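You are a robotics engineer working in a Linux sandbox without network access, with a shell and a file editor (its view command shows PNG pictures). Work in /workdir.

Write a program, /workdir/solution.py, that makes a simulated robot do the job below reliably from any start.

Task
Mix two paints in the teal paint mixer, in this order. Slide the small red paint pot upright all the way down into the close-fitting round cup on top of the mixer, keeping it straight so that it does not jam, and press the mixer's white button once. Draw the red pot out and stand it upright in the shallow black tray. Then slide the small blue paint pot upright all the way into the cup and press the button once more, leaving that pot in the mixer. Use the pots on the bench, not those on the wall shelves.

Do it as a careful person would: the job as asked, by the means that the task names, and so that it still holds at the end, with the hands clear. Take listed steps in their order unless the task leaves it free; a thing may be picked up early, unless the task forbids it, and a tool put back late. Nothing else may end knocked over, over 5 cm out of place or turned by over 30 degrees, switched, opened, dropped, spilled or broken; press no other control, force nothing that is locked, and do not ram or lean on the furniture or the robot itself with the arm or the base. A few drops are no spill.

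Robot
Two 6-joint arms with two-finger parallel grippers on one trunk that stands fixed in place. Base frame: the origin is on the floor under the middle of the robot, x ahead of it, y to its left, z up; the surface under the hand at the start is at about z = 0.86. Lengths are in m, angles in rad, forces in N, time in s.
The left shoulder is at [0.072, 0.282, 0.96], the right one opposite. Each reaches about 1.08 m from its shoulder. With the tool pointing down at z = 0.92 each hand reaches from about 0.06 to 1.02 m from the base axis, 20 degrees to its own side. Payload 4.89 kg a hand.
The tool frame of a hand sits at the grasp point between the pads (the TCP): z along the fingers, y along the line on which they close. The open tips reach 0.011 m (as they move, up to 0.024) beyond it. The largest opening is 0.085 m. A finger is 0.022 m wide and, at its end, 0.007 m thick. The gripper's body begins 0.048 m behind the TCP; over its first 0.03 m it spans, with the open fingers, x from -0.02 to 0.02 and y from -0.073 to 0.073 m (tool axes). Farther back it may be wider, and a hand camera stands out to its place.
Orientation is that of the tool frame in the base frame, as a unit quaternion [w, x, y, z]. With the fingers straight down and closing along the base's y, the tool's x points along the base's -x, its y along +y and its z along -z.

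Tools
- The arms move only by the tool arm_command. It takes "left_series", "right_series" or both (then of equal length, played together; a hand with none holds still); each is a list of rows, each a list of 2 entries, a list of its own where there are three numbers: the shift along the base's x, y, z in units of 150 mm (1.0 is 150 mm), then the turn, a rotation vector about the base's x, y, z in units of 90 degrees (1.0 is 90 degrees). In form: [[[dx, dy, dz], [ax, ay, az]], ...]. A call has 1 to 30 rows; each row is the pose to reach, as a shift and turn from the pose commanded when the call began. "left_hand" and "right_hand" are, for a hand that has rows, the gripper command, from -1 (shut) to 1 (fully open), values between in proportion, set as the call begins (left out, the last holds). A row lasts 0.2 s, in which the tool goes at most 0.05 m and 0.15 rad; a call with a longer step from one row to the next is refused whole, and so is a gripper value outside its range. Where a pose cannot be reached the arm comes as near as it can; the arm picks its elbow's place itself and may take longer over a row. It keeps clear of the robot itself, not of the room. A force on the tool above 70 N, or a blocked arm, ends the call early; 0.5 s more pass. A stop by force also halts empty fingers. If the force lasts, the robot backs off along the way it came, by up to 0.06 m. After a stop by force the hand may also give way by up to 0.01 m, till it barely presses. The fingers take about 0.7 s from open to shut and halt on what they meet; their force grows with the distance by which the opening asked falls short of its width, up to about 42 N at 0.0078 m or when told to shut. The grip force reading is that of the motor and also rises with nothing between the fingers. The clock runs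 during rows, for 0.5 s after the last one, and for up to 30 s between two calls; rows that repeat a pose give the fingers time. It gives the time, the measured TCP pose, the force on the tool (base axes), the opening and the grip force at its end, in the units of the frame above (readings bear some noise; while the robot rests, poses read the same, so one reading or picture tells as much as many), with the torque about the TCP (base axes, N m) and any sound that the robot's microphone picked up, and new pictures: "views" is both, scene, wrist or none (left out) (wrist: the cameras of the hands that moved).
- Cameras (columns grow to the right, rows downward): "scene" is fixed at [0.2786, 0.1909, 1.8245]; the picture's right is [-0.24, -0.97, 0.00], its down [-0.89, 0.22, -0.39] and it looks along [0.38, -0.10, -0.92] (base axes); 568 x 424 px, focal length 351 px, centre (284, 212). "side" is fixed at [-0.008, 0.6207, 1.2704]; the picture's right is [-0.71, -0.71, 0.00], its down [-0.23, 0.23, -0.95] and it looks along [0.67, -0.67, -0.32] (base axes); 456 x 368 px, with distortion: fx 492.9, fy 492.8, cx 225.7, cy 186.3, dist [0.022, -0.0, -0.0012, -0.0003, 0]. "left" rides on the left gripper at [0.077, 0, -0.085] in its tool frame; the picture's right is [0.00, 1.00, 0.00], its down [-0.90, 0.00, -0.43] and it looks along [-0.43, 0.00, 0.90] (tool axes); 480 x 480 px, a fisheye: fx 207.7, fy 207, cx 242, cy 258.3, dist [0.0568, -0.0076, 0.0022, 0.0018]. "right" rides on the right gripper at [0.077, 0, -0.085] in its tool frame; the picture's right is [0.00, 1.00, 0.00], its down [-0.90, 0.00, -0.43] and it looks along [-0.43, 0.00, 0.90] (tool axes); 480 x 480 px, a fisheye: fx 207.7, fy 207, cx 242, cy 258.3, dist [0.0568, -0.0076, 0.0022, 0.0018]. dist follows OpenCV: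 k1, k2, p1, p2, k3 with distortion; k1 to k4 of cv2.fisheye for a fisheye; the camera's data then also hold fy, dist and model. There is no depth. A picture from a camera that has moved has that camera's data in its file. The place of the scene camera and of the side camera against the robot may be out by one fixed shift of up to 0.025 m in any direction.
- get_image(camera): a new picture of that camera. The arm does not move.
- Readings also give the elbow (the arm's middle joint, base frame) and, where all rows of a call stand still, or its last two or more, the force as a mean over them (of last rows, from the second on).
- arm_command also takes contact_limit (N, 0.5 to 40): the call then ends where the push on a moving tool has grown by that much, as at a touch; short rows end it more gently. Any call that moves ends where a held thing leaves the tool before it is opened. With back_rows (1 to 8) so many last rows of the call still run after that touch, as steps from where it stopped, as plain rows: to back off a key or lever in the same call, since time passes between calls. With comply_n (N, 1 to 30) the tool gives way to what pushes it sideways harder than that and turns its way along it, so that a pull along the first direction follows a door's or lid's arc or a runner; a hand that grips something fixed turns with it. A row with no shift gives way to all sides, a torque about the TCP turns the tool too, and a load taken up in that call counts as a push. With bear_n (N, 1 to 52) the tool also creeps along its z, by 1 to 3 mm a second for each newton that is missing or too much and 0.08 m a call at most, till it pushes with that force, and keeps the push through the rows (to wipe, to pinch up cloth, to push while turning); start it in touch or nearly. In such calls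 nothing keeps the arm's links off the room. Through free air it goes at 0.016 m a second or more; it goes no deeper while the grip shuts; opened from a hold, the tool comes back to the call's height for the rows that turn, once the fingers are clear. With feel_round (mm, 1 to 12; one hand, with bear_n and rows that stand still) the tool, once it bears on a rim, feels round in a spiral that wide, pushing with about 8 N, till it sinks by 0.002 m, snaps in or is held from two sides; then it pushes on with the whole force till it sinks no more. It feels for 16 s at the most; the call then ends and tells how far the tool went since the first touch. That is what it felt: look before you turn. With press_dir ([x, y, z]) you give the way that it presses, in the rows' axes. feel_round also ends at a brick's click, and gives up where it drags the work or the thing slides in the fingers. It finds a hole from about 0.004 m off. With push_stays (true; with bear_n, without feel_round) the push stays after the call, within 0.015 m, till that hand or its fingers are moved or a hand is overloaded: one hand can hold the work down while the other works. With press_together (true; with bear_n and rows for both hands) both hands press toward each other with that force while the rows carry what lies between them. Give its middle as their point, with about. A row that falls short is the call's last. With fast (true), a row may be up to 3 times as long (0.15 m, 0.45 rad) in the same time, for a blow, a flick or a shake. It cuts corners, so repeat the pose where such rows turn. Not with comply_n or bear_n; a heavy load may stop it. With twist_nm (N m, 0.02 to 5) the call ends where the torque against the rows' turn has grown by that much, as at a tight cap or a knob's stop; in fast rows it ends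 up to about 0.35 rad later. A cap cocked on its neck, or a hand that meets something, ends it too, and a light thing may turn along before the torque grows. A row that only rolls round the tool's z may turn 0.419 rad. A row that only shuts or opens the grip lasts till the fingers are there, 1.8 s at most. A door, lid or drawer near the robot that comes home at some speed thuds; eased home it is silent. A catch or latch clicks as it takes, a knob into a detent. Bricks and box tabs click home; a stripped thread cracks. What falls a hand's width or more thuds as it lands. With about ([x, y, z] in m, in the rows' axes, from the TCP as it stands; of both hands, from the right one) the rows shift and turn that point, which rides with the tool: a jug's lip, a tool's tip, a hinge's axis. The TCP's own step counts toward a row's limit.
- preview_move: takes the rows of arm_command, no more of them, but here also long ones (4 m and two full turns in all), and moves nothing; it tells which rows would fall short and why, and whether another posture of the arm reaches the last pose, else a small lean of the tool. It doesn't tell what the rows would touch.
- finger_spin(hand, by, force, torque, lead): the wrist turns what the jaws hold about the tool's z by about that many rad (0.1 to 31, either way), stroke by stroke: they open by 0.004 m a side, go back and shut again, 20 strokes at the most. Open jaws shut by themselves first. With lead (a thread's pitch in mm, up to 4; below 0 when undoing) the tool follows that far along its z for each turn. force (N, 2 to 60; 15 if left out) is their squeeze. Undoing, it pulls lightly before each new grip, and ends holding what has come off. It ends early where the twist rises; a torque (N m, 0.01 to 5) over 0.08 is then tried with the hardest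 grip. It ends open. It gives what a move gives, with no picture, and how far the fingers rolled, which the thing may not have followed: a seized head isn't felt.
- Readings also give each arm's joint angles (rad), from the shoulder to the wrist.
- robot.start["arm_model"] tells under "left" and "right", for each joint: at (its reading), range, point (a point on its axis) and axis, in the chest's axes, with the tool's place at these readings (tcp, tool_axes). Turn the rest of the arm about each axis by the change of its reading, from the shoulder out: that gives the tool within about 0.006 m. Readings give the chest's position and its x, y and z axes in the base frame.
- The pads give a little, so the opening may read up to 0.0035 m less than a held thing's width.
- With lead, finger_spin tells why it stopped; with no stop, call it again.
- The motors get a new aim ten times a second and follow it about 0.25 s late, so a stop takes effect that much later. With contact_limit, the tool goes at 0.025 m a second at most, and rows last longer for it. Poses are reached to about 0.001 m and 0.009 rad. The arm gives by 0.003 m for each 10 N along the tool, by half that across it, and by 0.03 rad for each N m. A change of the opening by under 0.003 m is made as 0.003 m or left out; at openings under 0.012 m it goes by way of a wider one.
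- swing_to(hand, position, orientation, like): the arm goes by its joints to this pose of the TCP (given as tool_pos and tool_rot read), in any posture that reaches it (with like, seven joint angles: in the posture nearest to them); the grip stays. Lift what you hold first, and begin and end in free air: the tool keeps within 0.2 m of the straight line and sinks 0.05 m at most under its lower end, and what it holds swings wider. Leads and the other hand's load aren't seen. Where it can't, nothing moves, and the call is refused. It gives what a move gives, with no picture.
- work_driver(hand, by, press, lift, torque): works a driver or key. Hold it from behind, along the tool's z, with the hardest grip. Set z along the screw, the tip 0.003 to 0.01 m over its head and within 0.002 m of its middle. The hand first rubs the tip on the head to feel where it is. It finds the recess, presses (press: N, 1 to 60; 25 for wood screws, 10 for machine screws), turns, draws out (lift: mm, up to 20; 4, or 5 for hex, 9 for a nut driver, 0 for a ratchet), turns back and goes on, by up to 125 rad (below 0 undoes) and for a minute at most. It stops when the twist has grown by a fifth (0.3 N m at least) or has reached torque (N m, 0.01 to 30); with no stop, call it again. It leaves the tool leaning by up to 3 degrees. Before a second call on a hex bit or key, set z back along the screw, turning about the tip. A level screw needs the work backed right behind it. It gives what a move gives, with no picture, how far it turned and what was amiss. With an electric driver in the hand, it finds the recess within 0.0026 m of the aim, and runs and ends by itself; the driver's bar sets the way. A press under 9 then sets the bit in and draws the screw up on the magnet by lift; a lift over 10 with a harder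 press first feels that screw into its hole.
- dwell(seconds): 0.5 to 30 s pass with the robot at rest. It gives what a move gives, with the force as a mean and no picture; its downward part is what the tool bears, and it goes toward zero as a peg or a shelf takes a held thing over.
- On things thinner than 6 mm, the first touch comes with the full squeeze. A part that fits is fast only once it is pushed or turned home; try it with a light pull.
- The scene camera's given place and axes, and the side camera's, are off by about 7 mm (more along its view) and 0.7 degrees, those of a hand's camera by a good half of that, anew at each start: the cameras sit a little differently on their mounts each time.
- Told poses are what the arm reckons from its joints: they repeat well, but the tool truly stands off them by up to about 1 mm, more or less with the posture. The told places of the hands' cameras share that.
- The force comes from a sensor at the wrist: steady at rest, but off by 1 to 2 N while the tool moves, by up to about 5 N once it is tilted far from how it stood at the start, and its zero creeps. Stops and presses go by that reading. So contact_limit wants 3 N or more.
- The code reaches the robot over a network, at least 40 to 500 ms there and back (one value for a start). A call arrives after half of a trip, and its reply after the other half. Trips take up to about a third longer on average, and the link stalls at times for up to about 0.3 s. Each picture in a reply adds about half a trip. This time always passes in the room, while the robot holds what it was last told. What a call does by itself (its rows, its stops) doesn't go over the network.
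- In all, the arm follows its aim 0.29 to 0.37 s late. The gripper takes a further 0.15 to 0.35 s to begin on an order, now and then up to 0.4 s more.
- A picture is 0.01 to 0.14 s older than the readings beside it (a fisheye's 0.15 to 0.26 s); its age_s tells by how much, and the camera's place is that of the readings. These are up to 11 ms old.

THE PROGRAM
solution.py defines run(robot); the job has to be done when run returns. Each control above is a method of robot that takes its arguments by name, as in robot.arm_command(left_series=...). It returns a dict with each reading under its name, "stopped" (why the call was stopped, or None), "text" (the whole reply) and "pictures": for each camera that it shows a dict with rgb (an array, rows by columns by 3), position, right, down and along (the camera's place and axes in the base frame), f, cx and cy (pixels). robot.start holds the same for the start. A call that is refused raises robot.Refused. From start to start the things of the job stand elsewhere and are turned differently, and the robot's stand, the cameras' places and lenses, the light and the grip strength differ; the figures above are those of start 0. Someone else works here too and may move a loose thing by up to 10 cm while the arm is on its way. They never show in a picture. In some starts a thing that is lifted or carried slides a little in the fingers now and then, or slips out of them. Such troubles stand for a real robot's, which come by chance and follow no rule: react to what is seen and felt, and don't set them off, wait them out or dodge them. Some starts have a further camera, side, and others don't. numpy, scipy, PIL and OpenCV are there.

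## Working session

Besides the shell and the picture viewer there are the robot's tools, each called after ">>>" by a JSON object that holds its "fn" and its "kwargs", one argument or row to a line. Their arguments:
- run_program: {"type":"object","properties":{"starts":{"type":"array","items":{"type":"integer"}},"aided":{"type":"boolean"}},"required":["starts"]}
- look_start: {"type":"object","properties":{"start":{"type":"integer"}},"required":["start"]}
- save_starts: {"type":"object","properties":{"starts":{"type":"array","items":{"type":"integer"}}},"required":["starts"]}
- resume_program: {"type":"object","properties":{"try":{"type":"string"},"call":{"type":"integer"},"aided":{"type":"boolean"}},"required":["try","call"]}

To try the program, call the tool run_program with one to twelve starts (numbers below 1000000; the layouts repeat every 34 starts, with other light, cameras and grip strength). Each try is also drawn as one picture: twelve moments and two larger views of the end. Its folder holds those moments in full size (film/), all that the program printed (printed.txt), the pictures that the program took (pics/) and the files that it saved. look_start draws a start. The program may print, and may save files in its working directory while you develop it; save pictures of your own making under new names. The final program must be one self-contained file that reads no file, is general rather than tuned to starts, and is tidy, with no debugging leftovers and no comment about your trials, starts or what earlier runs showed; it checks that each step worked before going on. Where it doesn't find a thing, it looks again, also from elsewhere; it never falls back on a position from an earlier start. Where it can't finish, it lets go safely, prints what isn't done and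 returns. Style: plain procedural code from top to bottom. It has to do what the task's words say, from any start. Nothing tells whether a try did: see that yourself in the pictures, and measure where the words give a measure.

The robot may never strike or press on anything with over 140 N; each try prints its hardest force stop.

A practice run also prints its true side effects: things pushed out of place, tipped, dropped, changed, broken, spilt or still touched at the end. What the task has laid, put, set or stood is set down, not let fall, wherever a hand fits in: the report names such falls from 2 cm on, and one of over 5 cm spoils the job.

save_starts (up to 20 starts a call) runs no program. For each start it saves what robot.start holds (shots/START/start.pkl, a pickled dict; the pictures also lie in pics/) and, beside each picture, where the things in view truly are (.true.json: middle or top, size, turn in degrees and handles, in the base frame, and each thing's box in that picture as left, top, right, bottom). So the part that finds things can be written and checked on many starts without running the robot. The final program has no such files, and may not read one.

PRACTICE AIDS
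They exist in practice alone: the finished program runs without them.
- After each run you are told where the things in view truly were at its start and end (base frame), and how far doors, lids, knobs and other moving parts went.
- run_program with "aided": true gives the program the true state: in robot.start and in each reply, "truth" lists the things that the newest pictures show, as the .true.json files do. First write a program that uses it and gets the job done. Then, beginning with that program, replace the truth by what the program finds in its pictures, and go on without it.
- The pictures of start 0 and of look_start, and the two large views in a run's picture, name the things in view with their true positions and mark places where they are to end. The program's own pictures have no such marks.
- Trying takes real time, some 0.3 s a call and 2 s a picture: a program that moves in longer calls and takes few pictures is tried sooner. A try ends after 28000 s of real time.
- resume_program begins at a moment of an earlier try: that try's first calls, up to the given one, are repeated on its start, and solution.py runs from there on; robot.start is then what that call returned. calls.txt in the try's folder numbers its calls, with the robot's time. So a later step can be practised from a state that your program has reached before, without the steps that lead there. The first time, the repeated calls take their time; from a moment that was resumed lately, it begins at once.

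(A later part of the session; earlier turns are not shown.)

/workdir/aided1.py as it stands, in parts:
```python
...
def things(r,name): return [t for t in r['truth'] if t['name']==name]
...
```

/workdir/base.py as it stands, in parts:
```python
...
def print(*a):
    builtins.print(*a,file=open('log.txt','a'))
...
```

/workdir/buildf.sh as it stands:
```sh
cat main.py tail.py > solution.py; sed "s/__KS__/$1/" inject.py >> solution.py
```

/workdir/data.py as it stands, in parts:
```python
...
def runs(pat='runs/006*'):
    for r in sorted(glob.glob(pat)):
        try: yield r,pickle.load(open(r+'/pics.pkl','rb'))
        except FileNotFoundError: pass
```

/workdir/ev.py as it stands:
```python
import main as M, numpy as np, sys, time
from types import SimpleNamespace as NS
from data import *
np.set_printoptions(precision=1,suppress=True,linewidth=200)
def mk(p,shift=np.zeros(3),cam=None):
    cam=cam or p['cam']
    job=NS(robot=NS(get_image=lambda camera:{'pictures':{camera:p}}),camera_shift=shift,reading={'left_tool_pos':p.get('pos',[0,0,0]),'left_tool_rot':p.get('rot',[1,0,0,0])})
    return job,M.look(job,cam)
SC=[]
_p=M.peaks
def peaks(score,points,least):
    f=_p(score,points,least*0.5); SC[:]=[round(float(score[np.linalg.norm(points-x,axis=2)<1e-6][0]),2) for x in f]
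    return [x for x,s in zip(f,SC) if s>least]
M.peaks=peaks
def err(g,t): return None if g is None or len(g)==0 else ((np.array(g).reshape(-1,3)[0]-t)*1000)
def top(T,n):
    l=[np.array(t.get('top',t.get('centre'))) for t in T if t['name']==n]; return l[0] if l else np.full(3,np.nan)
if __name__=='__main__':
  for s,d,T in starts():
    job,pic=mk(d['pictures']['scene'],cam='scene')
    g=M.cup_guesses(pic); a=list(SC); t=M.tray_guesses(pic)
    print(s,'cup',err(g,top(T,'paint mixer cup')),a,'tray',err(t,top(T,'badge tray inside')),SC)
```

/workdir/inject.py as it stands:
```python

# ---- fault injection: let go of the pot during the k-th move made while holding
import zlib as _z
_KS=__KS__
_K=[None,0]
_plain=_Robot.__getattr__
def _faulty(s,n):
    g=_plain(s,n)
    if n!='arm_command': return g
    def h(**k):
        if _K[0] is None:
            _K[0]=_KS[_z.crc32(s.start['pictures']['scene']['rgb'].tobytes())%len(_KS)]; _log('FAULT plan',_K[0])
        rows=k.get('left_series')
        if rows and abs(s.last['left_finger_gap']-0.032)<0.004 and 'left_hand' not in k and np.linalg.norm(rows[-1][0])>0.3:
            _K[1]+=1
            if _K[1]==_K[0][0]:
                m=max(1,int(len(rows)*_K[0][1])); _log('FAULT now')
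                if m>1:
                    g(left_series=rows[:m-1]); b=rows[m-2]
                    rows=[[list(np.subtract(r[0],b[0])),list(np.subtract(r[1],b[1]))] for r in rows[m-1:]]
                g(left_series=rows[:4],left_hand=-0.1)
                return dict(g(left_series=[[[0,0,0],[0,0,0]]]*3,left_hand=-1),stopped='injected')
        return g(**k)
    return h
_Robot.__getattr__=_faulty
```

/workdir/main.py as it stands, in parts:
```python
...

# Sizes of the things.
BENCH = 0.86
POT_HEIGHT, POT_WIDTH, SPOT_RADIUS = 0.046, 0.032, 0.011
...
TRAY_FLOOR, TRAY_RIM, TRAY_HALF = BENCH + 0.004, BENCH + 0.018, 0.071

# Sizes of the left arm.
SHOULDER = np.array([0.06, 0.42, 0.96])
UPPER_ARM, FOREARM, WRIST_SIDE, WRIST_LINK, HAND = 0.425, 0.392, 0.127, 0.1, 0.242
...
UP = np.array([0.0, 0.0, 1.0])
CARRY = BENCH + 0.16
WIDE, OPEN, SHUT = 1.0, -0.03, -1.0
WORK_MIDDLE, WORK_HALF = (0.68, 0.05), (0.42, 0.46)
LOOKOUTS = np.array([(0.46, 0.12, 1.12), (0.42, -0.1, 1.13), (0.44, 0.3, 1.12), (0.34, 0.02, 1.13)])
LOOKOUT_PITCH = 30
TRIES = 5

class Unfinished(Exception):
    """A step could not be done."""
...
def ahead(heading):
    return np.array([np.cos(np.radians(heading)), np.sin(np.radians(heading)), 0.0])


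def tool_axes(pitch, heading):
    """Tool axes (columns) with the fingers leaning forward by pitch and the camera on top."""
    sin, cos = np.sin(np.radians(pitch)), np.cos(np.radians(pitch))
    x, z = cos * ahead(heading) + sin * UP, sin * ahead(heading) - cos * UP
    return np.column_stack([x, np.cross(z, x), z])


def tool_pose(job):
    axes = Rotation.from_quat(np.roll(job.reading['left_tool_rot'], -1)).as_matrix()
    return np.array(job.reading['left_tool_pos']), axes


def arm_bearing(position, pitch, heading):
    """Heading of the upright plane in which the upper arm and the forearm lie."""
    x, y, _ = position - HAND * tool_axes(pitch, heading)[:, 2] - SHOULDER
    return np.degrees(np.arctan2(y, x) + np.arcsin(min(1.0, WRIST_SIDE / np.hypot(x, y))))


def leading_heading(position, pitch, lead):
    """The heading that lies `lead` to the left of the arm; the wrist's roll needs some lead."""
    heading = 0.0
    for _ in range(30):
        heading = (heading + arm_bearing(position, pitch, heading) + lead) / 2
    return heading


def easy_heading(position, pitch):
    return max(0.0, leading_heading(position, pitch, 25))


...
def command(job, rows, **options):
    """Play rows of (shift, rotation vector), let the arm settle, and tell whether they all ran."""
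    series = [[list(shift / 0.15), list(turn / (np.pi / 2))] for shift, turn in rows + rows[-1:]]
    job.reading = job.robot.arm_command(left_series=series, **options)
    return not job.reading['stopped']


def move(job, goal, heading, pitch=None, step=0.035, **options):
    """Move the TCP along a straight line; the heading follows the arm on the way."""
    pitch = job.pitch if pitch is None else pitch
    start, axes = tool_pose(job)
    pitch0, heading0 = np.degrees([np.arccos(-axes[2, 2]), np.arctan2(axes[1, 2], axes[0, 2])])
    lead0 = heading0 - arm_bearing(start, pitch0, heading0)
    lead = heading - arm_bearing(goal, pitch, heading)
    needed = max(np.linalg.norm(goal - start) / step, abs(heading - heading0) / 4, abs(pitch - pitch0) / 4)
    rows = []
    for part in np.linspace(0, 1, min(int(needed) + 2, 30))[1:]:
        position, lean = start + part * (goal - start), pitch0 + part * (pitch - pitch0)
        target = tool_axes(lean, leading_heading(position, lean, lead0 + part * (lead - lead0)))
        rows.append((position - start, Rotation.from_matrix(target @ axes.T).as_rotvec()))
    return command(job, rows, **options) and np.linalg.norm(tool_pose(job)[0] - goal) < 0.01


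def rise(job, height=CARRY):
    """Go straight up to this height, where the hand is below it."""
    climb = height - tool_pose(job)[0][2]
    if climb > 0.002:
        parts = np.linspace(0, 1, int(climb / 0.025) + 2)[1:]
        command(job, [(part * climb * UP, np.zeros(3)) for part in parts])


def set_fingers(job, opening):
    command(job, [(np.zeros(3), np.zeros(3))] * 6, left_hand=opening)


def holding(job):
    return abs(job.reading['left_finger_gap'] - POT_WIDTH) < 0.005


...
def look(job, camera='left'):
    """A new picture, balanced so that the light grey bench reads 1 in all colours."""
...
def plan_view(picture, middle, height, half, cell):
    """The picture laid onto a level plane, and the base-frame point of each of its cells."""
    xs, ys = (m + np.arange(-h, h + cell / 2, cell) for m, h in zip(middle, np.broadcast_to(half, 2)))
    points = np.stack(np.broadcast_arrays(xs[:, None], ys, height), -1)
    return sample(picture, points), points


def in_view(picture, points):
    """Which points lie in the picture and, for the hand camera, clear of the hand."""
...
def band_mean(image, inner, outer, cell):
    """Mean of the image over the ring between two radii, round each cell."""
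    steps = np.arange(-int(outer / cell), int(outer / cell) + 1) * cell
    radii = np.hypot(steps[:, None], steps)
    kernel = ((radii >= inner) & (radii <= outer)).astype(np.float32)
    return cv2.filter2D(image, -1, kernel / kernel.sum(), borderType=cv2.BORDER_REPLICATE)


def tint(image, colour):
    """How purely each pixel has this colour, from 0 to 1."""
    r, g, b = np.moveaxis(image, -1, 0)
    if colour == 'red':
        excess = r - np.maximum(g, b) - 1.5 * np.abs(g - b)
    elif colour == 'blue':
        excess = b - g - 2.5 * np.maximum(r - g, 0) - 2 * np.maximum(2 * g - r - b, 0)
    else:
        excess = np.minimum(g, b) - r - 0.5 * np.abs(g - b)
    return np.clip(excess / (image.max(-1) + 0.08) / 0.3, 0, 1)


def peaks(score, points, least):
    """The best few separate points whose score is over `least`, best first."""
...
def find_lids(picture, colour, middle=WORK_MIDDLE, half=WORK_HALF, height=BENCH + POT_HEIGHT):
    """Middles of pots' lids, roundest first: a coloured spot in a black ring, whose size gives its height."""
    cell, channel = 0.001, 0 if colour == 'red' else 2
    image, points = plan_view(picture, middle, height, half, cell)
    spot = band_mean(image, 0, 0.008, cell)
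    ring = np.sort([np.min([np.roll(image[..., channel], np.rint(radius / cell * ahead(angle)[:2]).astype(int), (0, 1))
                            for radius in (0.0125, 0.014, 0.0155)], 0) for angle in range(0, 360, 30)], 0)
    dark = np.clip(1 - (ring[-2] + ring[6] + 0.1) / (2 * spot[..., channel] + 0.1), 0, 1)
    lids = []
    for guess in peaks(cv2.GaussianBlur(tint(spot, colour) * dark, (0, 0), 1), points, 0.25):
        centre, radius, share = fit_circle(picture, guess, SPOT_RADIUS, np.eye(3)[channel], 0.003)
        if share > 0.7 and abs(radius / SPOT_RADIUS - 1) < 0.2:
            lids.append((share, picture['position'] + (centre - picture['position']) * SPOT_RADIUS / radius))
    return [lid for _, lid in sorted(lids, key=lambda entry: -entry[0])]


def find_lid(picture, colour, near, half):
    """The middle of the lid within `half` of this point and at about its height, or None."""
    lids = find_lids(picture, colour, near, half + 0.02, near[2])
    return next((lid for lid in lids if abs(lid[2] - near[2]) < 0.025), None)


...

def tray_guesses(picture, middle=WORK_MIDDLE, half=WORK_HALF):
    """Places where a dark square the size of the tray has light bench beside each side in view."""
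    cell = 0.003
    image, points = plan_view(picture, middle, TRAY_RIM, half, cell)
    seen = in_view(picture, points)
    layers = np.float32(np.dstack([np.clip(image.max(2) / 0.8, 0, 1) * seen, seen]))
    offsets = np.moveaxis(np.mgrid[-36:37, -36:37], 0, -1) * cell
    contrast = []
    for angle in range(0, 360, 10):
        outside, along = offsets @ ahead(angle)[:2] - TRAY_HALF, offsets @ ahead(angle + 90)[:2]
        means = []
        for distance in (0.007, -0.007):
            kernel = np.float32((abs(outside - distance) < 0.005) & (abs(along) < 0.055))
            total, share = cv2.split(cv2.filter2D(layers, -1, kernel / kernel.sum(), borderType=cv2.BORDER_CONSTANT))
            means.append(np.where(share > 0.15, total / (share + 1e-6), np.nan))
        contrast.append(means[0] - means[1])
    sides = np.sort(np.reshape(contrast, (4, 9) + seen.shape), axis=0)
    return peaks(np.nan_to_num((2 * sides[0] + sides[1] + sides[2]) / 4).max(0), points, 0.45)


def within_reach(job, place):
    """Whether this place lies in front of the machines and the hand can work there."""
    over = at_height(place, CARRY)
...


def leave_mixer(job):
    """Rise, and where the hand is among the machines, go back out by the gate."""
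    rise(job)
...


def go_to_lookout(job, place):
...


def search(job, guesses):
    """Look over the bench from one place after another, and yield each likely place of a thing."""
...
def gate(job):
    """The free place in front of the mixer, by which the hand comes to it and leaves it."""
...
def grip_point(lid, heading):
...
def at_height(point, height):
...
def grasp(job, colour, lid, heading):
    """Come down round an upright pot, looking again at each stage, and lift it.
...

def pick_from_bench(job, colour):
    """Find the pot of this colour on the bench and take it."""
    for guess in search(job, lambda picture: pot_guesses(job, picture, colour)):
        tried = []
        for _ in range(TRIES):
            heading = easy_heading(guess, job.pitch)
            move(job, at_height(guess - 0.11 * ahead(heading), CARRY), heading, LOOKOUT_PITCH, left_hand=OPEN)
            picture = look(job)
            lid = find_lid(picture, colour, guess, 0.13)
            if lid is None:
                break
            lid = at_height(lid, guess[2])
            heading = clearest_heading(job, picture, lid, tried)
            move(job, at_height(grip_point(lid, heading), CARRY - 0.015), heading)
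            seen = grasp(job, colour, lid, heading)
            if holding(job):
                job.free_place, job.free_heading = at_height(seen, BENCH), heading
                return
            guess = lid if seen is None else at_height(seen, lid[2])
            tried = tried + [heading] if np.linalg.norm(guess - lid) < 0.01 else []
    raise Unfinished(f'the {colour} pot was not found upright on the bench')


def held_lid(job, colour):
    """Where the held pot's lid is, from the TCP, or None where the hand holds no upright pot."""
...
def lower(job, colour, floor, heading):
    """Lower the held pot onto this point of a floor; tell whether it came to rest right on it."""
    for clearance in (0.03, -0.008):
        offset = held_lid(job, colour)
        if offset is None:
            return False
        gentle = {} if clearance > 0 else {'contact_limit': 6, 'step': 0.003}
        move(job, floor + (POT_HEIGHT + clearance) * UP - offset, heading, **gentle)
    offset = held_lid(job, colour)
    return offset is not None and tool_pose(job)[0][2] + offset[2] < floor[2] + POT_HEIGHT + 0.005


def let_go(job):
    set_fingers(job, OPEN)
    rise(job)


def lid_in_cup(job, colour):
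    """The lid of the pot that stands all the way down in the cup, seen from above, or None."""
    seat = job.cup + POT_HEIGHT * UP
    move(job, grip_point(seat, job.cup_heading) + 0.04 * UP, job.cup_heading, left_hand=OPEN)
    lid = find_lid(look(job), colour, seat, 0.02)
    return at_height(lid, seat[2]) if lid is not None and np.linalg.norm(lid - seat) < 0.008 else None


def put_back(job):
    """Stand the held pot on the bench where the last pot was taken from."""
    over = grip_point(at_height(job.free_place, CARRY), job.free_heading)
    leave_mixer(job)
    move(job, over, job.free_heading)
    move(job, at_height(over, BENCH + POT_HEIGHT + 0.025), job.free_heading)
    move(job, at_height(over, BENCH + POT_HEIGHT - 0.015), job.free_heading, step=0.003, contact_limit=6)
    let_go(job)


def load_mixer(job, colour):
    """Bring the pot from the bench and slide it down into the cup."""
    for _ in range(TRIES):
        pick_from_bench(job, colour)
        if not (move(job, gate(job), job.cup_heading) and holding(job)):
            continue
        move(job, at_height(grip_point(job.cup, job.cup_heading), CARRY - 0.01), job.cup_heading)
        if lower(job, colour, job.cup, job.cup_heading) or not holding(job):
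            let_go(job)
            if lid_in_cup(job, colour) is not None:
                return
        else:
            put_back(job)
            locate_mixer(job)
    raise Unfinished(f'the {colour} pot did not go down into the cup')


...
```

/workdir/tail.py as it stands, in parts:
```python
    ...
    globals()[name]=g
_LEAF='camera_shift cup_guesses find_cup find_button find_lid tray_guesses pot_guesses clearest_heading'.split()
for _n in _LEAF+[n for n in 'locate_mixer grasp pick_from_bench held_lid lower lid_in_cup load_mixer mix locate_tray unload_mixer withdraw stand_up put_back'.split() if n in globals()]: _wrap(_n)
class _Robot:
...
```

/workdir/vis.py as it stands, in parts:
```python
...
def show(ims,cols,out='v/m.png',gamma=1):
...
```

View /workdir/v/m.png

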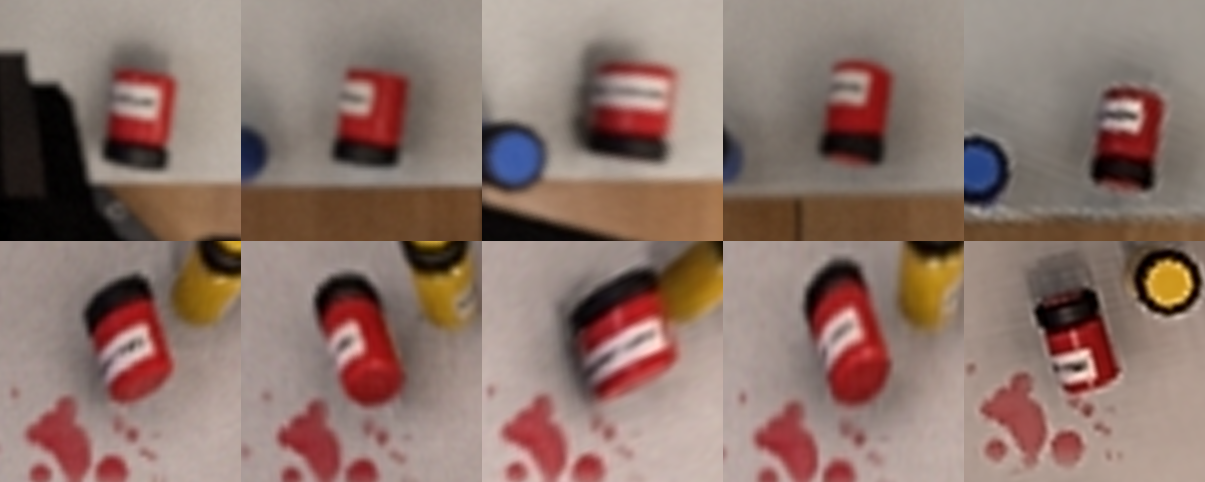

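```bash
cd /workdir && cp main.py main_v2.py && python - <<'E'
import pickle,numpy as np
d=pickle.load(open('shots/0/start.pkl','rb'))
for j in d['arm_model']['left']['joints'] if isinstance(d['arm_model']['left'],dict) and 'joints' in d['arm_model']['left'] else [d['arm_model']['left']]: print(j)
E
cat data.py; cat pm.py; ls runs | tr '\n' ' '
```

```text
{'at': [-0.0843, 0.00646, 0.0, 1.41127, 1.41843, 1.57167, -0.0857], 'range': [[-2.96706, 2.96706], [-1.65806, 1.95477], [0.0, 0.0], [0.03491, 2.86234], [-1.15192, 4.76475], [-2.96706, 2.96706], [-3.05433, 3.05433]], 'point': [[0.06, 0.42, 0.0], [0.0716, 0.2825, 0.0], [0.0716, 0.2825, 0.0], [0.0633, 0.4133, 0.425], [0.4493, 0.4459, 0.4848], [0.46, 0.3193, 0.4848], [0.5597, 0.3279, 0.3849]], 'axis': [[0.0, 0.0, -1.0], [-0.0842, 0.9964, 0.0], [0.0, 0.0, 0.0], [-0.0842, 0.9964, 0.0], [0.0842, -0.9964, 0.0], [0.9964, 0.0842, 0.0008], [-0.0007, -0.001, 1.0]], 'slides': [False, False, False, False, False, False, False], 'tcp': [0.5598, 0.328, 0.2428], 'tool_axes': [[-1.0, 0.0013, -0.0007], [0.0013, 1.0, 0.001], [0.0007, 0.001, -1.0]]}
import pickle, glob, json, numpy as np
def starts():
    for s in sorted(int(x.split('/')[1]) for x in glob.glob('shots/*')):
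        d=pickle.load(open(f'shots/{s}/start.pkl','rb')); th={}
        for f in glob.glob(f'shots/{s}/pics/*.true.json'):
            for t in json.load(open(f))['things']: th[(t['name'],tuple(t.get('centre',t.get('top'))))]=t
        yield s,d,list(th.values())
def runs(pat='runs/006*'):
    for r in sorted(glob.glob(pat)):
        try: yield r,pickle.load(open(r+'/pics.pkl','rb'))
        except FileNotFoundError: pass
import sys, glob, cv2, numpy as np
# montage: pm.py out cols scale files...
out,cols,sc=sys.argv[1],int(sys.argv[2]),float(sys.argv[3])
ims=[]
for f in sys.argv[4:]:
    im=cv2.imread(f); c=np.zeros((480,568 if any(('scene' in g) for g in sys.argv[4:]) else 480,3),np.uint8); h,w=min(480,im.shape[0]),min(c.shape[1],im.shape[1]); c[:h,:w]=im[:h,:w]
    c=cv2.resize(c,None,fx=sc,fy=sc,interpolation=cv2.INTER_CUBIC)
    cv2.putText(c,f.split('/')[-1][:-4],(5,20),0,0.6,(0,255,255),2); ims.append(c)
while len(ims)%cols: ims.append(ims[0]*0)
cv2.imwrite(out,np.vstack([np.hstack(ims[i:i+cols]) for i in range(0,len(ims),cols)]))
003_start0 004_start0 005_start11 005_start14 005_start15 005_start16 005_start17 005_start22 006_start11 006_start14 006_start15 006_start16 006_start17 006_start22 007_start14 008_start0 008_start14 009_start1 009_start10 009_start12 009_start13 009_start2 009_start3 009_start4 009_start5 009_start6 009_start7 009_start8 009_start9 010_start18 010_start19 010_start20 010_start21 010_start23 010_start24 010_start25 010_start26 010_start27 010_start6 011_start28 011_start29 011_start30 011_start31 011_start32 011_start33 012_start113 012_start117 012_start118 012_start119 012_start124 012_start130 012_start131 012_start132 012_start133 
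```

```bash
cd /workdir && python - <<'E'
s=open('main.py').read()
def rep(a,b):
    global s
    assert s.count(a)==1,a
    s=s.replace(a,b)
rep('''def tint(image, colour):''','''def strip_mean(image, heading, distance, half_length, half_width, cell):
    """Mean of the image over a rectangle that lies `distance` from each cell toward the heading."""
    count = int(np.hypot(abs(distance) + half_length, half_width) / cell) + 1
    offsets = np.moveaxis(np.mgrid[-count:count + 1, -count:count + 1], 0, -1) * cell
    along, aside = offsets @ ahead(heading)[:2], offsets @ ahead(heading + 90)[:2]
    kernel = np.float32((abs(along - distance) < half_length) & (abs(aside) < half_width))
    return cv2.filter2D(image, -1, kernel / kernel.sum(), borderType=cv2.BORDER_CONSTANT)


def tint(image, colour):''')
rep('''    offsets = np.moveaxis(np.mgrid[-36:37, -36:37], 0, -1) * cell
    contrast = []
    for angle in range(0, 360, 10):
        outside, along = offsets @ ahead(angle)[:2] - TRAY_HALF, offsets @ ahead(angle + 90)[:2]
        means = []
        for distance in (0.007, -0.007):
            kernel = np.float32((abs(outside - distance) < 0.005) & (abs(along) < 0.055))
            total, share = cv2.split(cv2.filter2D(layers, -1, kernel / kernel.sum(), borderType=cv2.BORDER_CONSTANT))
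''','''    contrast = []
    for heading in range(0, 360, 10):
        means = []
        for distance in (TRAY_HALF + 0.007, TRAY_HALF - 0.007):
            total, share = cv2.split(strip_mean(layers, heading, distance, 0.005, 0.055, cell))
''')
rep('''def tray_guesses(''','''def lying_pots(picture, colour, middle=WORK_MIDDLE, half=WORK_HALF):
    """Middles of pots that lie on their side, each with the heading from its foot to its black lid."""
    cell, headings = 0.002, range(0, 360, 6)
    image, points = plan_view(picture, middle, BENCH + 0.022, half, cell)
    paint, dark = tint(image, colour), np.clip(1.3 - image.max(2) / 0.4, 0, 1) * in_view(picture, points)
    scores = np.array([strip_mean(paint, heading, -0.018, 0.004, 0.014, cell)
                       * strip_mean(paint, heading, 0.008, 0.004, 0.014, cell)
                       * strip_mean(dark * (1 - paint), heading, 0.018, 0.004, 0.014, cell) for heading in headings])
    scores *= np.clip(1 - 3 * band_mean(paint, 0.033, 0.04, cell), 0, 1)
    return [(place, headings[scores[:, (points == place).all(2)].argmax()])
            for place in peaks(scores.max(0), points, 0.2)]


def tray_guesses(''')
open('main.py','w').write(s)
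E
cat > ev5.py <<'E'
from ev import *
import sys
for r,P in runs('runs/'+sys.argv[1]+'*'):
    for i,p in enumerate(P):
        T=p['truth'] or []
        L=[t for t in T if t['name']=='bright paint pot' and t['tilt']>60]
        if not L and len(sys.argv)<3: continue
        if p['pos'][2]<1.0: continue
        job,pic=mk(p)
        for col in ('red','blue'):
            t0=time.time(); g=M.lying_pots(pic,col)
            if SC: print(r[5:],i,p['cam'],p['pos'],col,[(np.round(a[:2],3).tolist(),h) for a,h in g],SC,[(t['centre'][:2],t['yaw']) for t in L],round(time.time()-t0,1))
E
python ev5.py 011
```

```text
011_start28 14 scene [0.4605, 0.1199, 1.1192] blue [] [0.13, 0.12, 0.11] [([0.44, 0.043], 84.0)] 1.3
011_start28 15 left [0.4199, -0.1001, 1.1302] red [([0.44, 0.036], 162)] [0.54] [([0.44, 0.043], 84.0)] 1.3
011_start28 15 left [0.4199, -0.1001, 1.1302] blue [] [0.18, 0.13] [([0.44, 0.043], 84.0)] 1.3
011_start28 16 scene [0.4199, -0.1001, 1.1302] blue [] [0.1] [([0.44, 0.043], 84.0)] 1.3
011_start28 18 scene [0.4398, 0.3003, 1.1195] blue [] [0.14] [([0.44, 0.043], 84.0)] 1.3
011_start28 19 left [0.3402, 0.0199, 1.1296] red [([0.444, 0.034], 168)] [0.24] [([0.44, 0.043], 84.0)] 1.3
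011_start29 27 left [0.4722, -0.1639, 1.0199] blue [([0.738, 0.154], 234)] [0.22, 0.18] [([0.261, 0.012], -148.0)] 1.4
011_start29 28 left [0.4722, -0.1639, 1.0199] blue [([0.738, 0.154], 234)] [0.23, 0.18] [([0.261, 0.012], -148.0)] 1.3
011_start29 30 scene [0.4597, 0.1194, 1.1197] red [] [0.13] [([0.261, 0.012], -148.0)] 1.3
011_start29 30 scene [0.4597, 0.1194, 1.1197] blue [] [0.13] [([0.261, 0.012], -148.0)] 1.3
011_start29 31 left [0.4198, -0.0995, 1.13] red [] [0.11] [([0.261, 0.012], -148.0)] 1.3
011_start29 31 left [0.4198, -0.0995, 1.13] blue [] [0.14] [([0.261, 0.012], -148.0)] 1.3
011_start29 32 scene [0.4198, -0.0995, 1.13] red [] [0.13] [([0.261, 0.012], -148.0)] 1.3
011_start29 32 scene [0.4198, -0.0995, 1.13] blue [] [0.13] [([0.261, 0.012], -148.0)] 1.3
011_start29 34 scene [0.4401, 0.3002, 1.1198] red [] [0.13] [([0.261, 0.012], -148.0)] 1.3
011_start29 34 scene [0.4401, 0.3002, 1.1198] blue [] [0.12] [([0.261, 0.012], -148.0)] 1.3
011_start29 35 left [0.3403, 0.0201, 1.1303] red [] [0.12] [([0.261, 0.012], -148.0)] 1.3
011_start29 36 scene [0.3403, 0.0201, 1.1303] red [] [0.13] [([0.261, 0.012], -148.0)] 1.3
011_start29 36 scene [0.3403, 0.0201, 1.1303] blue [] [0.13] [([0.261, 0.012], -148.0)] 1.2
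011_start30 13 left [0.9287, 0.0405, 1.0097] red [] [0.12] [([0.703, 0.008], -75.0)] 1.2
011_start30 13 left [0.9287, 0.0405, 1.0097] blue [([1.036, -0.35], 96), ([0.896, -0.336], 264)] [0.29, 0.21] [([0.703, 0.008], -75.0)] 1.2
011_start30 14 left [0.4598, 0.1204, 1.1199] red [([0.714, 0.006], 30)] [0.49, 0.1] [([0.703, 0.008], -75.0)] 1.3
011_start30 15 scene [0.4598, 0.1204, 1.1199] red [([0.712, 0.01], 18)] [0.28] [([0.703, 0.008], -75.0)] 1.3
011_start30 16 left [0.4197, -0.1001, 1.1301] red [] [0.2, 0.11, 0.1] [([0.703, 0.008], -75.0)] 1.3
011_start30 16 left [0.4197, -0.1001, 1.1301] blue [([0.542, 0.39], 90)] [0.21, 0.19] [([0.703, 0.008], -75.0)] 1.2
011_start30 17 scene [0.4197, -0.1001, 1.1301] red [([0.712, 0.01], 18)] [0.26] [([0.703, 0.008], -75.0)] 1.3
011_start30 18 left [0.4402, 0.2999, 1.1202] red [([0.712, 0.006], 30)] [0.63] [([0.703, 0.008], -75.0)] 1.3
011_start30 18 left [0.4402, 0.2999, 1.1202] blue [] [0.13] [([0.703, 0.008], -75.0)] 1.2
011_start30 19 scene [0.4402, 0.2999, 1.1202] red [([0.712, 0.01], 18)] [0.27] [([0.703, 0.008], -75.0)] 1.3
011_start30 20 left [0.3402, 0.0197, 1.1298] red [] [0.11, 0.1, 0.1] [([0.703, 0.008], -75.0)] 1.3
011_start30 20 left [0.3402, 0.0197, 1.1298] blue [] [0.1] [([0.703, 0.008], -75.0)] 1.2
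011_start30 21 scene [0.3402, 0.0197, 1.1298] red [([0.712, 0.01], 18)] [0.27, 0.12] [([0.703, 0.008], -75.0)] 1.3
```

```bash
cd /workdir && python - <<'E'
from ev import *
from vis import show
import cv2
ims=[]
for s,c in ((28,(0.44,0.043)),(30,(0.703,0.008))):
    P=pickle.load(open(f'runs/011_start{s}/pics.pkl','rb'))
    rows=[[],[]]
    for p in P[-8:][::2]+[P[-1]]:
        job,pic=mk(p)
        image,points=M.plan_view(pic,c,0.882,0.05,0.0005)
        paint, dark = M.tint(image, 'red'), np.clip(1.3 - image.max(2) / 0.4, 0, 1)
        rows[0].append((np.clip(image*200,0,255)).astype(np.uint8)[::-1,::-1]); rows[1].append((np.dstack([paint,dark,M.in_view(pic,points)*.3])*255).astype(np.uint8)[::-1,::-1])
    ims+=rows[0]+rows[1]
show(ims,5)
E
```

```text
(no output)
```

View /workdir/v/m.png

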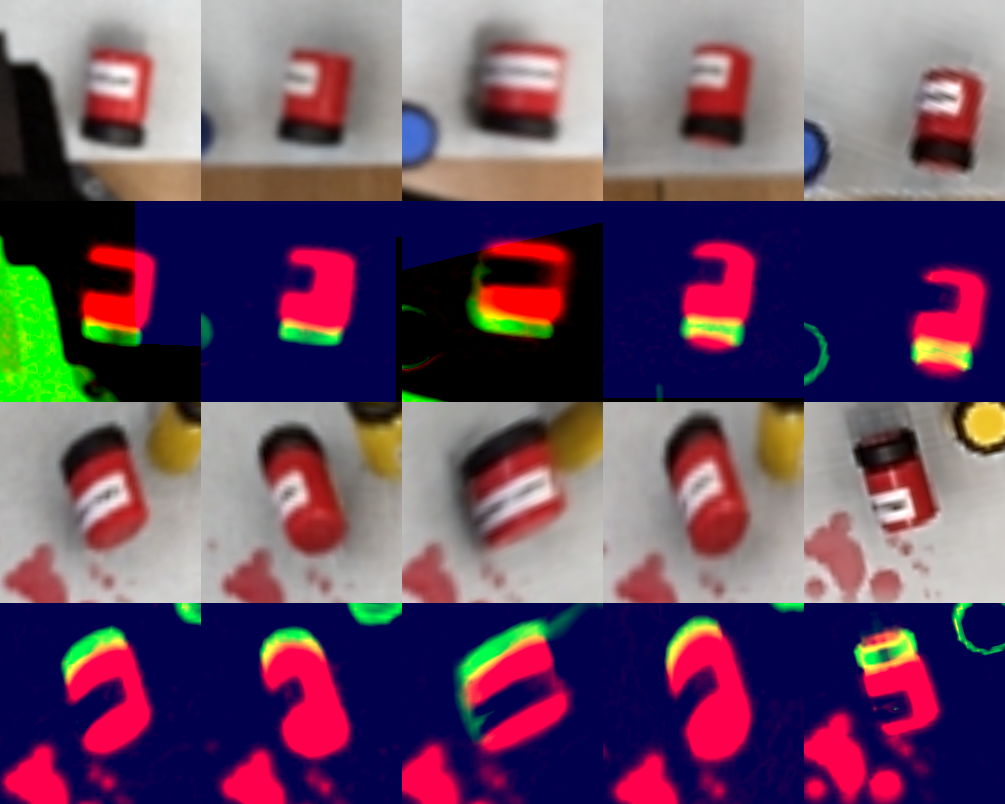

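```bash
cd /workdir && python - <<'E'
s=open('main.py').read()
def rep(a,b):
    global s
    assert s.count(a)==1,a
    s=s.replace(a,b)
a=s.index('def lying_pots'); b=s.index('def tray_guesses')
s=s[:a]+'''def lying_pots(picture, colour, middle=WORK_MIDDLE, half=WORK_HALF):
    """Middles of pots that lie on their side, each with the heading from its foot to its black lid."""
    cell, headings = 0.002, range(0, 360, 6)
    image, points = plan_view(picture, middle, BENCH + 0.022, half, cell)
    bright = np.clip(image[..., CHANNEL[colour]] / 0.2 - 1, 0, 1)
    paint, dark = tint(image, colour) * bright, (1 - bright) * in_view(picture, points)
    scores = np.array([strip_mean(paint, heading, -0.006, 0.017, 0.016, cell)
                       * strip_mean(paint, heading, 0.005, 0.005, 0.015, cell)
                       * strip_mean(dark, heading, 0.018, 0.004, 0.015, cell) for heading in headings])
    scores *= np.clip(1 - 2 * band_mean(paint, 0.033, 0.04, cell), 0, 1)
    return [(place, headings[scores[:, (points == place).all(2)].argmax()])
            for place in peaks(scores.max(0), points, 0.2)]


'''+s[b:]
rep("cell, channel = 0.001, 0 if colour == 'red' else 2","cell, channel = 0.001, CHANNEL[colour]")
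rep("\n# Sizes of the left arm.","CHANNEL = {'red': 0, 'blue': 2}\n\n# Sizes of the left arm.")
rep("# Sizes of the things.","# Sizes and colours of the things.")
open('main.py','w').write(s)
E
sed -i 's/if SC: print/if g or (SC and col=="red"): print/' ev5.py; python ev5.py 011 | cut -c5-170
```

```text
start28 13 left [0.4605, 0.1199, 1.1192] red [([0.922, 0.306], 138), ([1.03, -0.308], 96)] [0.26, 0.23, 0.19] [([0.44, 0.043], 84.0)] 1.3
start28 13 left [0.4605, 0.1199, 1.1192] blue [([0.94, -0.322], 264), ([0.542, 0.386], 90)] [0.28, 0.25, 0.2] [([0.44, 0.043], 84.0)] 1.3
start28 14 scene [0.4605, 0.1199, 1.1192] red [([0.432, 0.022], 174), ([0.976, 0.226], 342), ([0.942, 0.194], 288)] [0.44, 0.28, 0.22] [([0.44, 0.043], 84.0)] 1.3
start28 14 scene [0.4605, 0.1199, 1.1192] blue [([0.344, 0.488], 72), ([0.4, 0.142], 12)] [0.25, 0.21, 0.13] [([0.44, 0.043], 84.0)] 1.2
start28 15 left [0.4199, -0.1001, 1.1302] red [([0.442, 0.036], 174), ([1.036, -0.148], 222), ([0.92, 0.322], 132)] [0.7, 0.28, 0.23] [([0.44, 0.043], 84.0)] 1.3
start28 15 left [0.4199, -0.1001, 1.1302] blue [([0.494, 0.384], 90), ([0.536, 0.384], 90), ([0.422, 0.128], 252)] [0.46, 0.41, 0.32] [([0.44, 0.043], 84.0)] 1.3
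start28 16 scene [0.4199, -0.1001, 1.1302] red [([0.978, 0.242], 0), ([0.96, 0.204], 312)] [0.28, 0.24, 0.19] [([0.44, 0.043], 84.0)] 1.3
start28 16 scene [0.4199, -0.1001, 1.1302] blue [([0.276, -0.256], 72)] [0.23, 0.18, 0.13] [([0.44, 0.043], 84.0)] 1.2
start28 17 left [0.4398, 0.3003, 1.1195] red [([0.924, 0.286], 132), ([0.952, 0.198], 258)] [0.28, 0.22, 0.19] [([0.44, 0.043], 84.0)] 1.3
start28 18 scene [0.4398, 0.3003, 1.1195] red [([0.43, 0.02], 168), ([0.978, 0.244], 0), ([0.962, 0.206], 312)] [0.46, 0.27, 0.24] [([0.44, 0.043], 84.0)] 1.3
start28 18 scene [0.4398, 0.3003, 1.1195] blue [([0.342, 0.464], 72)] [0.24, 0.14, 0.11] [([0.44, 0.043], 84.0)] 1.3
start28 19 left [0.3402, 0.0199, 1.1296] red [([0.444, 0.036], 174), ([0.914, 0.298], 138)] [0.73, 0.21, 0.2] [([0.44, 0.043], 84.0)] 1.3
start28 19 left [0.3402, 0.0199, 1.1296] blue [([0.534, 0.386], 90), ([0.492, 0.386], 84), ([0.916, -0.324], 264)] [0.36, 0.35, 0.29] [([0.44, 0.043], 84.0)] 1.3
start28 20 scene [0.3402, 0.0199, 1.1296] red [([0.432, 0.02], 168), ([0.978, 0.242], 0), ([0.96, 0.204], 312)] [0.68, 0.27, 0.23] [([0.44, 0.043], 84.0)] 1.3
start29 27 left [0.4722, -0.1639, 1.0199] red [([0.656, -0.146], 174)] [0.22, 0.2, 0.12] [([0.261, 0.012], -148.0)] 1.3
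start29 27 left [0.4722, -0.1639, 1.0199] blue [([0.712, 0.122], 48), ([0.738, 0.156], 234), ([0.96, -0.314], 276)] [0.42, 0.31, 0.22] [([0.261, 0.012], -148.0)] 1.3
start29 28 left [0.4722, -0.1639, 1.0199] red [([0.656, -0.146], 186)] [0.21, 0.19, 0.14] [([0.261, 0.012], -148.0)] 1.3
start29 28 left [0.4722, -0.1639, 1.0199] blue [([0.712, 0.122], 48), ([0.738, 0.156], 234), ([0.964, -0.316], 276)] [0.44, 0.31, 0.22] [([0.261, 0.012], -148.0)] 1.3
start29 29 left [0.4597, 0.1194, 1.1197] red [([0.962, 0.3], 138)] [0.24, 0.17, 0.16] [([0.261, 0.012], -148.0)] 1.3
start29 29 left [0.4597, 0.1194, 1.1197] blue [([0.954, -0.304], 264), ([0.734, 0.124], 180), ([0.542, 0.39], 90)] [0.29, 0.28, 0.27] [([0.261, 0.012], -148.0)] 1.3
start29 30 scene [0.4597, 0.1194, 1.1197] red [] [0.15] [([0.261, 0.012], -148.0)] 1.3
start29 30 scene [0.4597, 0.1194, 1.1197] blue [([0.974, -0.304], 276), ([0.78, -0.39], 90)] [0.28, 0.26, 0.18] [([0.261, 0.012], -148.0)] 1.3
start29 31 left [0.4198, -0.0995, 1.13] red [([1.088, -0.132], 252), ([0.658, -0.144], 186)] [0.28, 0.21, 0.2] [([0.261, 0.012], -148.0)] 1.3
start29 31 left [0.4198, -0.0995, 1.13] blue [([0.584, 0.392], 90), ([0.544, 0.39], 84), ([0.708, 0.118], 42)] [0.45, 0.36, 0.32] [([0.261, 0.012], -148.0)] 1.3
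start29 32 scene [0.4198, -0.0995, 1.13] red [] [0.16] [([0.261, 0.012], -148.0)] 1.3
start29 32 scene [0.4198, -0.0995, 1.13] blue [([0.974, -0.304], 276), ([0.78, -0.39], 90)] [0.29, 0.26, 0.18] [([0.261, 0.012], -148.0)] 1.3
start29 33 left [0.4401, 0.3002, 1.1198] red [] [0.17, 0.15, 0.14] [([0.261, 0.012], -148.0)] 1.3
start29 33 left [0.4401, 0.3002, 1.1198] blue [([0.736, 0.11], 126)] [0.29] [([0.261, 0.012], -148.0)] 1.3
start29 34 scene [0.4401, 0.3002, 1.1198] red [] [0.16] [([0.261, 0.012], -148.0)] 1.4
start29 34 scene [0.4401, 0.3002, 1.1198] blue [([0.78, -0.39], 90), ([0.974, -0.304], 276)] [0.26, 0.26, 0.17] [([0.261, 0.012], -148.0)] 1.3
start29 35 left [0.3403, 0.0201, 1.1303] red [([0.656, -0.138], 174)] [0.21, 0.2, 0.18] [([0.261, 0.012], -148.0)] 1.3
start29 35 left [0.3403, 0.0201, 1.1303] blue [([0.584, 0.392], 90), ([0.544, 0.392], 90), ([0.708, 0.122], 12)] [0.31, 0.29, 0.27] [([0.261, 0.012], -148.0)] 1.3
start29 36 scene [0.3403, 0.0201, 1.1303] red [] [0.16, 0.1] [([0.261, 0.012], -148.0)] 1.4
start29 36 scene [0.3403, 0.0201, 1.1303] blue [([0.78, -0.39], 90), ([0.974, -0.304], 264)] [0.26, 0.25, 0.16] [([0.261, 0.012], -148.0)] 1.3
start30 13 left [0.9287, 0.0405, 1.0097] red [([0.874, -0.368], 84), ([1.054, 0.29], 198), ([0.924, 0.344], 0)] [0.37, 0.32, 0.31] [([0.703, 0.008], -75.0)] 1.4
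start30 13 left [0.9287, 0.0405, 1.0097] blue [([1.04, -0.356], 96), ([0.884, -0.316], 276)] [0.49, 0.42] [([0.703, 0.008], -75.0)] 1.3
start30 14 left [0.4598, 0.1204, 1.1199] red [([0.714, 0.006], 30), ([0.926, 0.31], 132), ([1.038, -0.302], 102)] [0.59, 0.24, 0.22] [([0.703, 0.008], -75.0)] 1.3
start30 14 left [0.4598, 0.1204, 1.1199] blue [([0.494, 0.392], 90), ([0.588, -0.002], 126), ([0.91, -0.32], 264)] [0.27, 0.25, 0.25] [([0.703, 0.008], -75.0)] 1.3
start30 15 scene [0.4598, 0.1204, 1.1199] red [([0.712, 0.01], 24)] [0.49, 0.14, 0.13] [([0.703, 0.008], -75.0)] 1.3
start30 16 left [0.4197, -0.1001, 1.1301] red [([0.716, 0.01], 18), ([1.046, -0.14], 222)] [0.39, 0.35, 0.2] [([0.703, 0.008], -75.0)] 1.4
start30 16 left [0.4197, -0.1001, 1.1301] blue [([0.542, 0.39], 96), ([0.496, 0.392], 90), ([0.59, 0.022], 216)] [0.51, 0.45, 0.25] [([0.703, 0.008], -75.0)] 1.4
start30 17 scene [0.4197, -0.1001, 1.1301] red [([0.712, 0.01], 24)] [0.5, 0.15, 0.14] [([0.703, 0.008], -75.0)] 1.3
start30 17 scene [0.4197, -0.1001, 1.1301] blue [([0.954, -0.308], 276)] [0.21, 0.15, 0.15] [([0.703, 0.008], -75.0)] 1.3
start30 18 left [0.4402, 0.2999, 1.1202] red [([0.714, 0.002], 30), ([0.93, 0.292], 132), ([0.956, 0.202], 258)] [0.57, 0.28, 0.23] [([0.703, 0.008], -75.0)] 1.3
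start30 18 left [0.4402, 0.2999, 1.1202] blue [([0.588, -0.02], 90)] [0.33, 0.17] [([0.703, 0.008], -75.0)] 1.3
start30 19 scene [0.4402, 0.2999, 1.1202] red [([0.712, 0.01], 18)] [0.49, 0.13, 0.13] [([0.703, 0.008], -75.0)] 1.3
start30 20 left [0.3402, 0.0197, 1.1298] red [([0.722, 0.006], 36)] [0.37, 0.19, 0.18] [([0.703, 0.008], -75.0)] 1.3
start30 20 left [0.3402, 0.0197, 1.1298] blue [([0.538, 0.392], 90), ([0.498, 0.39], 84), ([0.598, 0.008], 180)] [0.43, 0.36, 0.26] [([0.703, 0.008], -75.0)] 1.3
start30 21 scene [0.3402, 0.0197, 1.1298] red [([0.712, 0.01], 24)] [0.49, 0.14, 0.14] [([0.703, 0.008], -75.0)] 1.3
```

```bash
cd /workdir && python - <<'E'
s=open('main.py').read()
def rep(a,b):
    global s
    assert s.count(a)==1,a
    s=s.replace(a,b)
def between(a,b,new):
    global s
    i=s.index(a); j=s.index(b,i)
    s=s[:i]+new+s[j:]
rep('''def easy_heading(''','''def lead_of(position, pitch, heading):
    return (heading - arm_bearing(position, pitch, heading)) % 360


def easy_heading(''')
between('def move(','def rise(','''def move(job, goal, heading, pitch=None, step=0.035, **options):
    """Move the TCP along a straight line, the heading following the arm; tell whether it arrived."""
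    pitch = job.pitch if pitch is None else pitch
    start, axes = tool_pose(job)
    pitch0, heading0 = np.degrees([np.arctan2(axes[2, 0], -axes[2, 2]), np.arctan2(axes[0, 1], -axes[1, 1])])
    lead0, lead = lead_of(start, pitch0, heading0), lead_of(goal, pitch, heading)
    turn = leading_heading(goal, pitch, lead) - leading_heading(start, pitch0, lead0)
    count = int(max(np.linalg.norm(goal - start) / step, abs(turn) / 4, abs(pitch - pitch0) / 4)) + 1
    for parts in np.array_split(np.arange(1, count + 1) / count, count // 29 + 1):
        here, axes = tool_pose(job)
        rows = []
        for part in parts:
            position, lean = start + part * (goal - start), pitch0 + part * (pitch - pitch0)
            target = tool_axes(lean, leading_heading(position, lean, lead0 + part * (lead - lead0)))
            rows.append((position - here, Rotation.from_matrix(target @ axes.T).as_rotvec()))
        if not command(job, rows, **options) or np.linalg.norm(tool_pose(job)[0] - position) > 0.01:
            return False
    return True


''')
rep("def lying_pots(picture, colour, middle=WORK_MIDDLE, half=WORK_HALF):","def lying_pots(picture, colour, middle=WORK_MIDDLE, half=WORK_HALF, least=0.3):")
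rep("peaks(scores.max(0), points, 0.2)]","peaks(scores.max(0), points, least)]")
rep('''def tray_guesses(''','''def lying_guesses(job, picture, colour):
    return [place for place, _ in lying_pots(picture, colour) if within_reach(job, place)]


def tray_guesses(''')
rep('''    """Find the pot of this colour on the bench and take it."""''','''    """Take the pot of this colour where it stands on the bench; tell whether the hand has it."""''')
rep('''                job.free_place, job.free_heading = at_height(seen, BENCH), heading
                return
''','''                job.free_place, job.free_heading = at_height(seen, BENCH), heading
                return True
''')
a=s.index('def put_back(job):'); b=s.index('def load_mixer(')
put_back=s[a:b]; s=s[:a]+s[b:]
a=s.index('def let_go(job):'); b=s.index('def lid_in_cup(')
let_go=s[a:b]; s=s[:a]+s[b:]
rep('''    raise Unfinished(f'the {colour} pot was not found upright on the bench')


''','''    return False


def pick_from_mixer(job, colour):
    """Take a pot that has slipped and stands on the mixer; tell whether the hand has it."""
    move(job, gate(job), job.cup_heading, left_hand=OPEN)
    lid = find_lid(look(job), colour, job.cup + POT_HEIGHT * UP, 0.12)
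    if lid is not None:
        move(job, at_height(grip_point(lid, job.cup_heading), CARRY), job.cup_heading)
        grasp(job, colour, lid, job.cup_heading)
        leave_mixer(job)
    return holding(job)


'''+let_go+put_back+'''def stand_up(job, colour):
    """Take a pot that lies on the bench with the hand leaning back, turn it upright and put it back."""
    for guess in search(job, lambda picture: lying_guesses(job, picture, colour)):
        heading = easy_heading(guess, LOOKOUT_PITCH)
        move(job, at_height(guess - 0.08 * ahead(heading), CARRY), heading, LOOKOUT_PITCH, left_hand=HALF_WIDE)
        found = lying_pots(look(job), colour, guess, 0.07, 0.45)
        if not found:
            continue
        middle, heading = found[0]
        grip = at_height(middle + 0.011 * ahead(heading), BENCH + 0.026)
        lead = np.clip(lead_of(grip, BACK_PITCH, heading), 12, 348)
        way = [(place, leading_heading(place, BACK_PITCH, lead), BACK_PITCH)
               for place in (LOOKOUTS[0], at_height(grip, CARRY), grip)]
        go_to_lookout(job, LOOKOUTS[0])
        if move(job, *way[0]) and move(job, *way[1]) and move(job, *way[2], contact_limit=6):
            set_fingers(job, SHUT)
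        rise(job)
        move(job, *way[0])
        go_to_lookout(job, LOOKOUTS[0])
        if holding(job):
            put_back(job)
            return True
    return False


def fetch(job, colour):
    """Take the pot of this colour, wherever it stands or has fallen."""
    for _ in range(TRIES):
        if pick_from_bench(job, colour) or pick_from_mixer(job, colour):
            return
        if job.free_place is None or not stand_up(job, colour):
            break
    raise Unfinished(f'the {colour} pot was not found where the hand can take it')


''')
rep('''        pick_from_bench(job, colour)
        if not (move''','''        fetch(job, colour)
        if not (move''')
rep('''            pick_from_bench(job, colour)
        tray =''','''            fetch(job, colour)
        tray =''')
rep("WIDE, OPEN, SHUT = 1.0, -0.03, -1.0","WIDE, HALF_WIDE, OPEN, SHUT = 1.0, 0.3, -0.03, -1.0")
rep("LOOKOUT_PITCH = 30\n","LOOKOUT_PITCH, BACK_PITCH = 30, -30\n")
open('main.py','w').write(s)
t=open('tail.py').read()
t=t.replace("pot_guesses clearest_heading'","pot_guesses clearest_heading lying_pots'").replace("withdraw stand_up put_back'","withdraw stand_up put_back pick_from_mixer'")
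open('tail.py','w').write(t)
E
grep -n "FAULT" runs/011*/log.txt | head -20; python -c "import main"; sh buildf.sh "[(2,0.3),(2,0.5),(2,0.15),(8,0.3),(2,0.7)]"; grep -n "pitch\|locate_mixer" runs/011_start28/log.txt | head -3; sed -n '/load_mixer red/,/mix$/p' runs/010_start27/log.txt | cut -c1-150 | head -40
```

```text
runs/011_start28/log.txt:1: FAULT plan (2, 0.0)
runs/011_start28/log.txt:54:  FAULT now
runs/011_start29/log.txt:1: FAULT plan (7, 0.1)
runs/011_start29/log.txt:120:  FAULT now
runs/011_start30/log.txt:1: FAULT plan (3, 0.3)
runs/011_start30/log.txt:55:  FAULT now
runs/011_start31/log.txt:1: FAULT plan (3, 0.6)
runs/011_start31/log.txt:55:  FAULT now
runs/011_start32/log.txt:1: FAULT plan (6, 0.4)
runs/011_start32/log.txt:116:   FAULT now
runs/011_start33/log.txt:1: FAULT plan (2, 0.0)
runs/011_start33/log.txt:54:  FAULT now
21: locate_mixer
 load_mixer red
  pick_from_bench red
   #22 arm_c t 33.8 [0.4614, 0.12, 1.1193] F [0.0, 1.2, -1.1] gap 0.0852 
   #23 pic 9 left
   -> pot_guesses . red = [array([ 0.6131, -0.0394,  0.906 ])]
   #24 arm_c t 36.4 [0.5019, -0.0394, 1.0206] F [0.2, 2.1, -0.1] gap 0.0417 
   #25 pic 10 left ([0.612, -0.04, 0.883], 0) ([0.527, 0.028, 0.883], 0)
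   -> find_lid red [ 0.6131 -0.0394  0.906 ] = [ 0.6121 -0.0397  0.9096]
   -> clearest_heading . [ 0.6121 -0.0397  0.906 ] = -17.711
   #26 arm_c t 38.6 [0.6062, -0.0376, 1.0048] F [0.0, 1.8, -0.2] gap 0.0417 
   grasp red [ 0.6121 -0.0397  0.906 ] -17.711
    #27 arm_c t 40.0 [0.6047, -0.0372, 0.944] F [0.2, 2.0, -0.3] gap 0.0417 
    #28 pic 11 left ([0.612, -0.04, 0.883], 0) ([0.527, 0.028, 0.883], 0)
    -> find_lid red [ 0.6121 -0.0397  0.906 ] = [ 0.6125 -0.0405  0.9065]
    #29 arm_c t 42.8 [0.6061, -0.0386, 0.9041] F [-0.2, 2.1, -0.3] gap 0.0417 
    #30 pic 12 left ([0.612, -0.04, 0.883], 0) ([0.527, 0.028, 0.883], 0)
    -> find_lid red [ 0.6125 -0.0405  0.906 ] = [ 0.6125 -0.0404  0.9061]
    #31 arm_c t 45.5 [0.6061, -0.0388, 0.9043] F [-0.4, 2.0, 0.4] gap 0.0328 
    #32 arm_c t 47.5 [0.6061, -0.0387, 1.0196] F [0.4, 2.1, -0.8] gap 0.0328 
   -> grasp = [ 0.6125 -0.0404  0.906 ]
  #33 arm_c t 49.2 [0.7358, -0.0599, 1.0258] F [-0.7, 1.7, -1.1] gap 0.0328 
  #34 arm_c t 51.3 [0.9286, -0.0592, 1.0101] F [0.1, 2.5, -0.9] gap 0.0325 
  lower red [ 0.9353 -0.06    0.926 ] -4.000
   held_lid red
    #35 pic 13 left ([0.934, -0.06, 0.989], 1)
    -> find_lid red [ 0.9286 -0.0592  1.0101] = [ 0.9346 -0.0596  1.0118]
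   -> held_lid = [ 0.006  -0.0004  0.0017]
   #36 arm_c t 52.7 [0.9288, -0.0604, 1.0006] F [-0.1, 2.1, -0.5] gap 0.0325 
   held_lid red
    #37 pic 14 left ([0.935, -0.061, 0.979], 1)
    -> find_lid red [ 0.9288 -0.0604  1.0006] = [ 0.9349 -0.0608  1.002 ]
   -> held_lid = [ 0.0061 -0.0004  0.0014]
   #38 arm_c t 56.2 [0.9293, -0.0596, 0.971] F [-0.1, 2.2, 0.5] gap 0.0325 stopped in row 13 (left hand): the force on the tool changed by as much as 
   held_lid red
    #39 pic 15 left ([0.935, -0.06, 0.95], 1)
    -> find_lid red [ 0.9293 -0.0596  0.971 ] = [ 0.9354 -0.0599  0.9725]
   -> held_lid = [ 0.0061 -0.0003  0.0015]
  -> lower = True
  #40 arm_c t 58.9 [0.9293, -0.0597, 0.971] F [-0.4, 1.9, -0.5] gap 0.0408 
  #41 arm_c t 60.3 [0.9292, -0.0592, 1.0198] F [-0.7, 2.0, -0.6] gap 0.0408 
```

```bash
cd /workdir && sh buildf.sh "[(2,0.3),(2,0.6),(9,0.3),(9,0.6),(3,0.2),(9,0.1),(2,0.1)]"; python -c "import ast;ast.parse(open('solution.py').read())"
```

```text
(no output)
```

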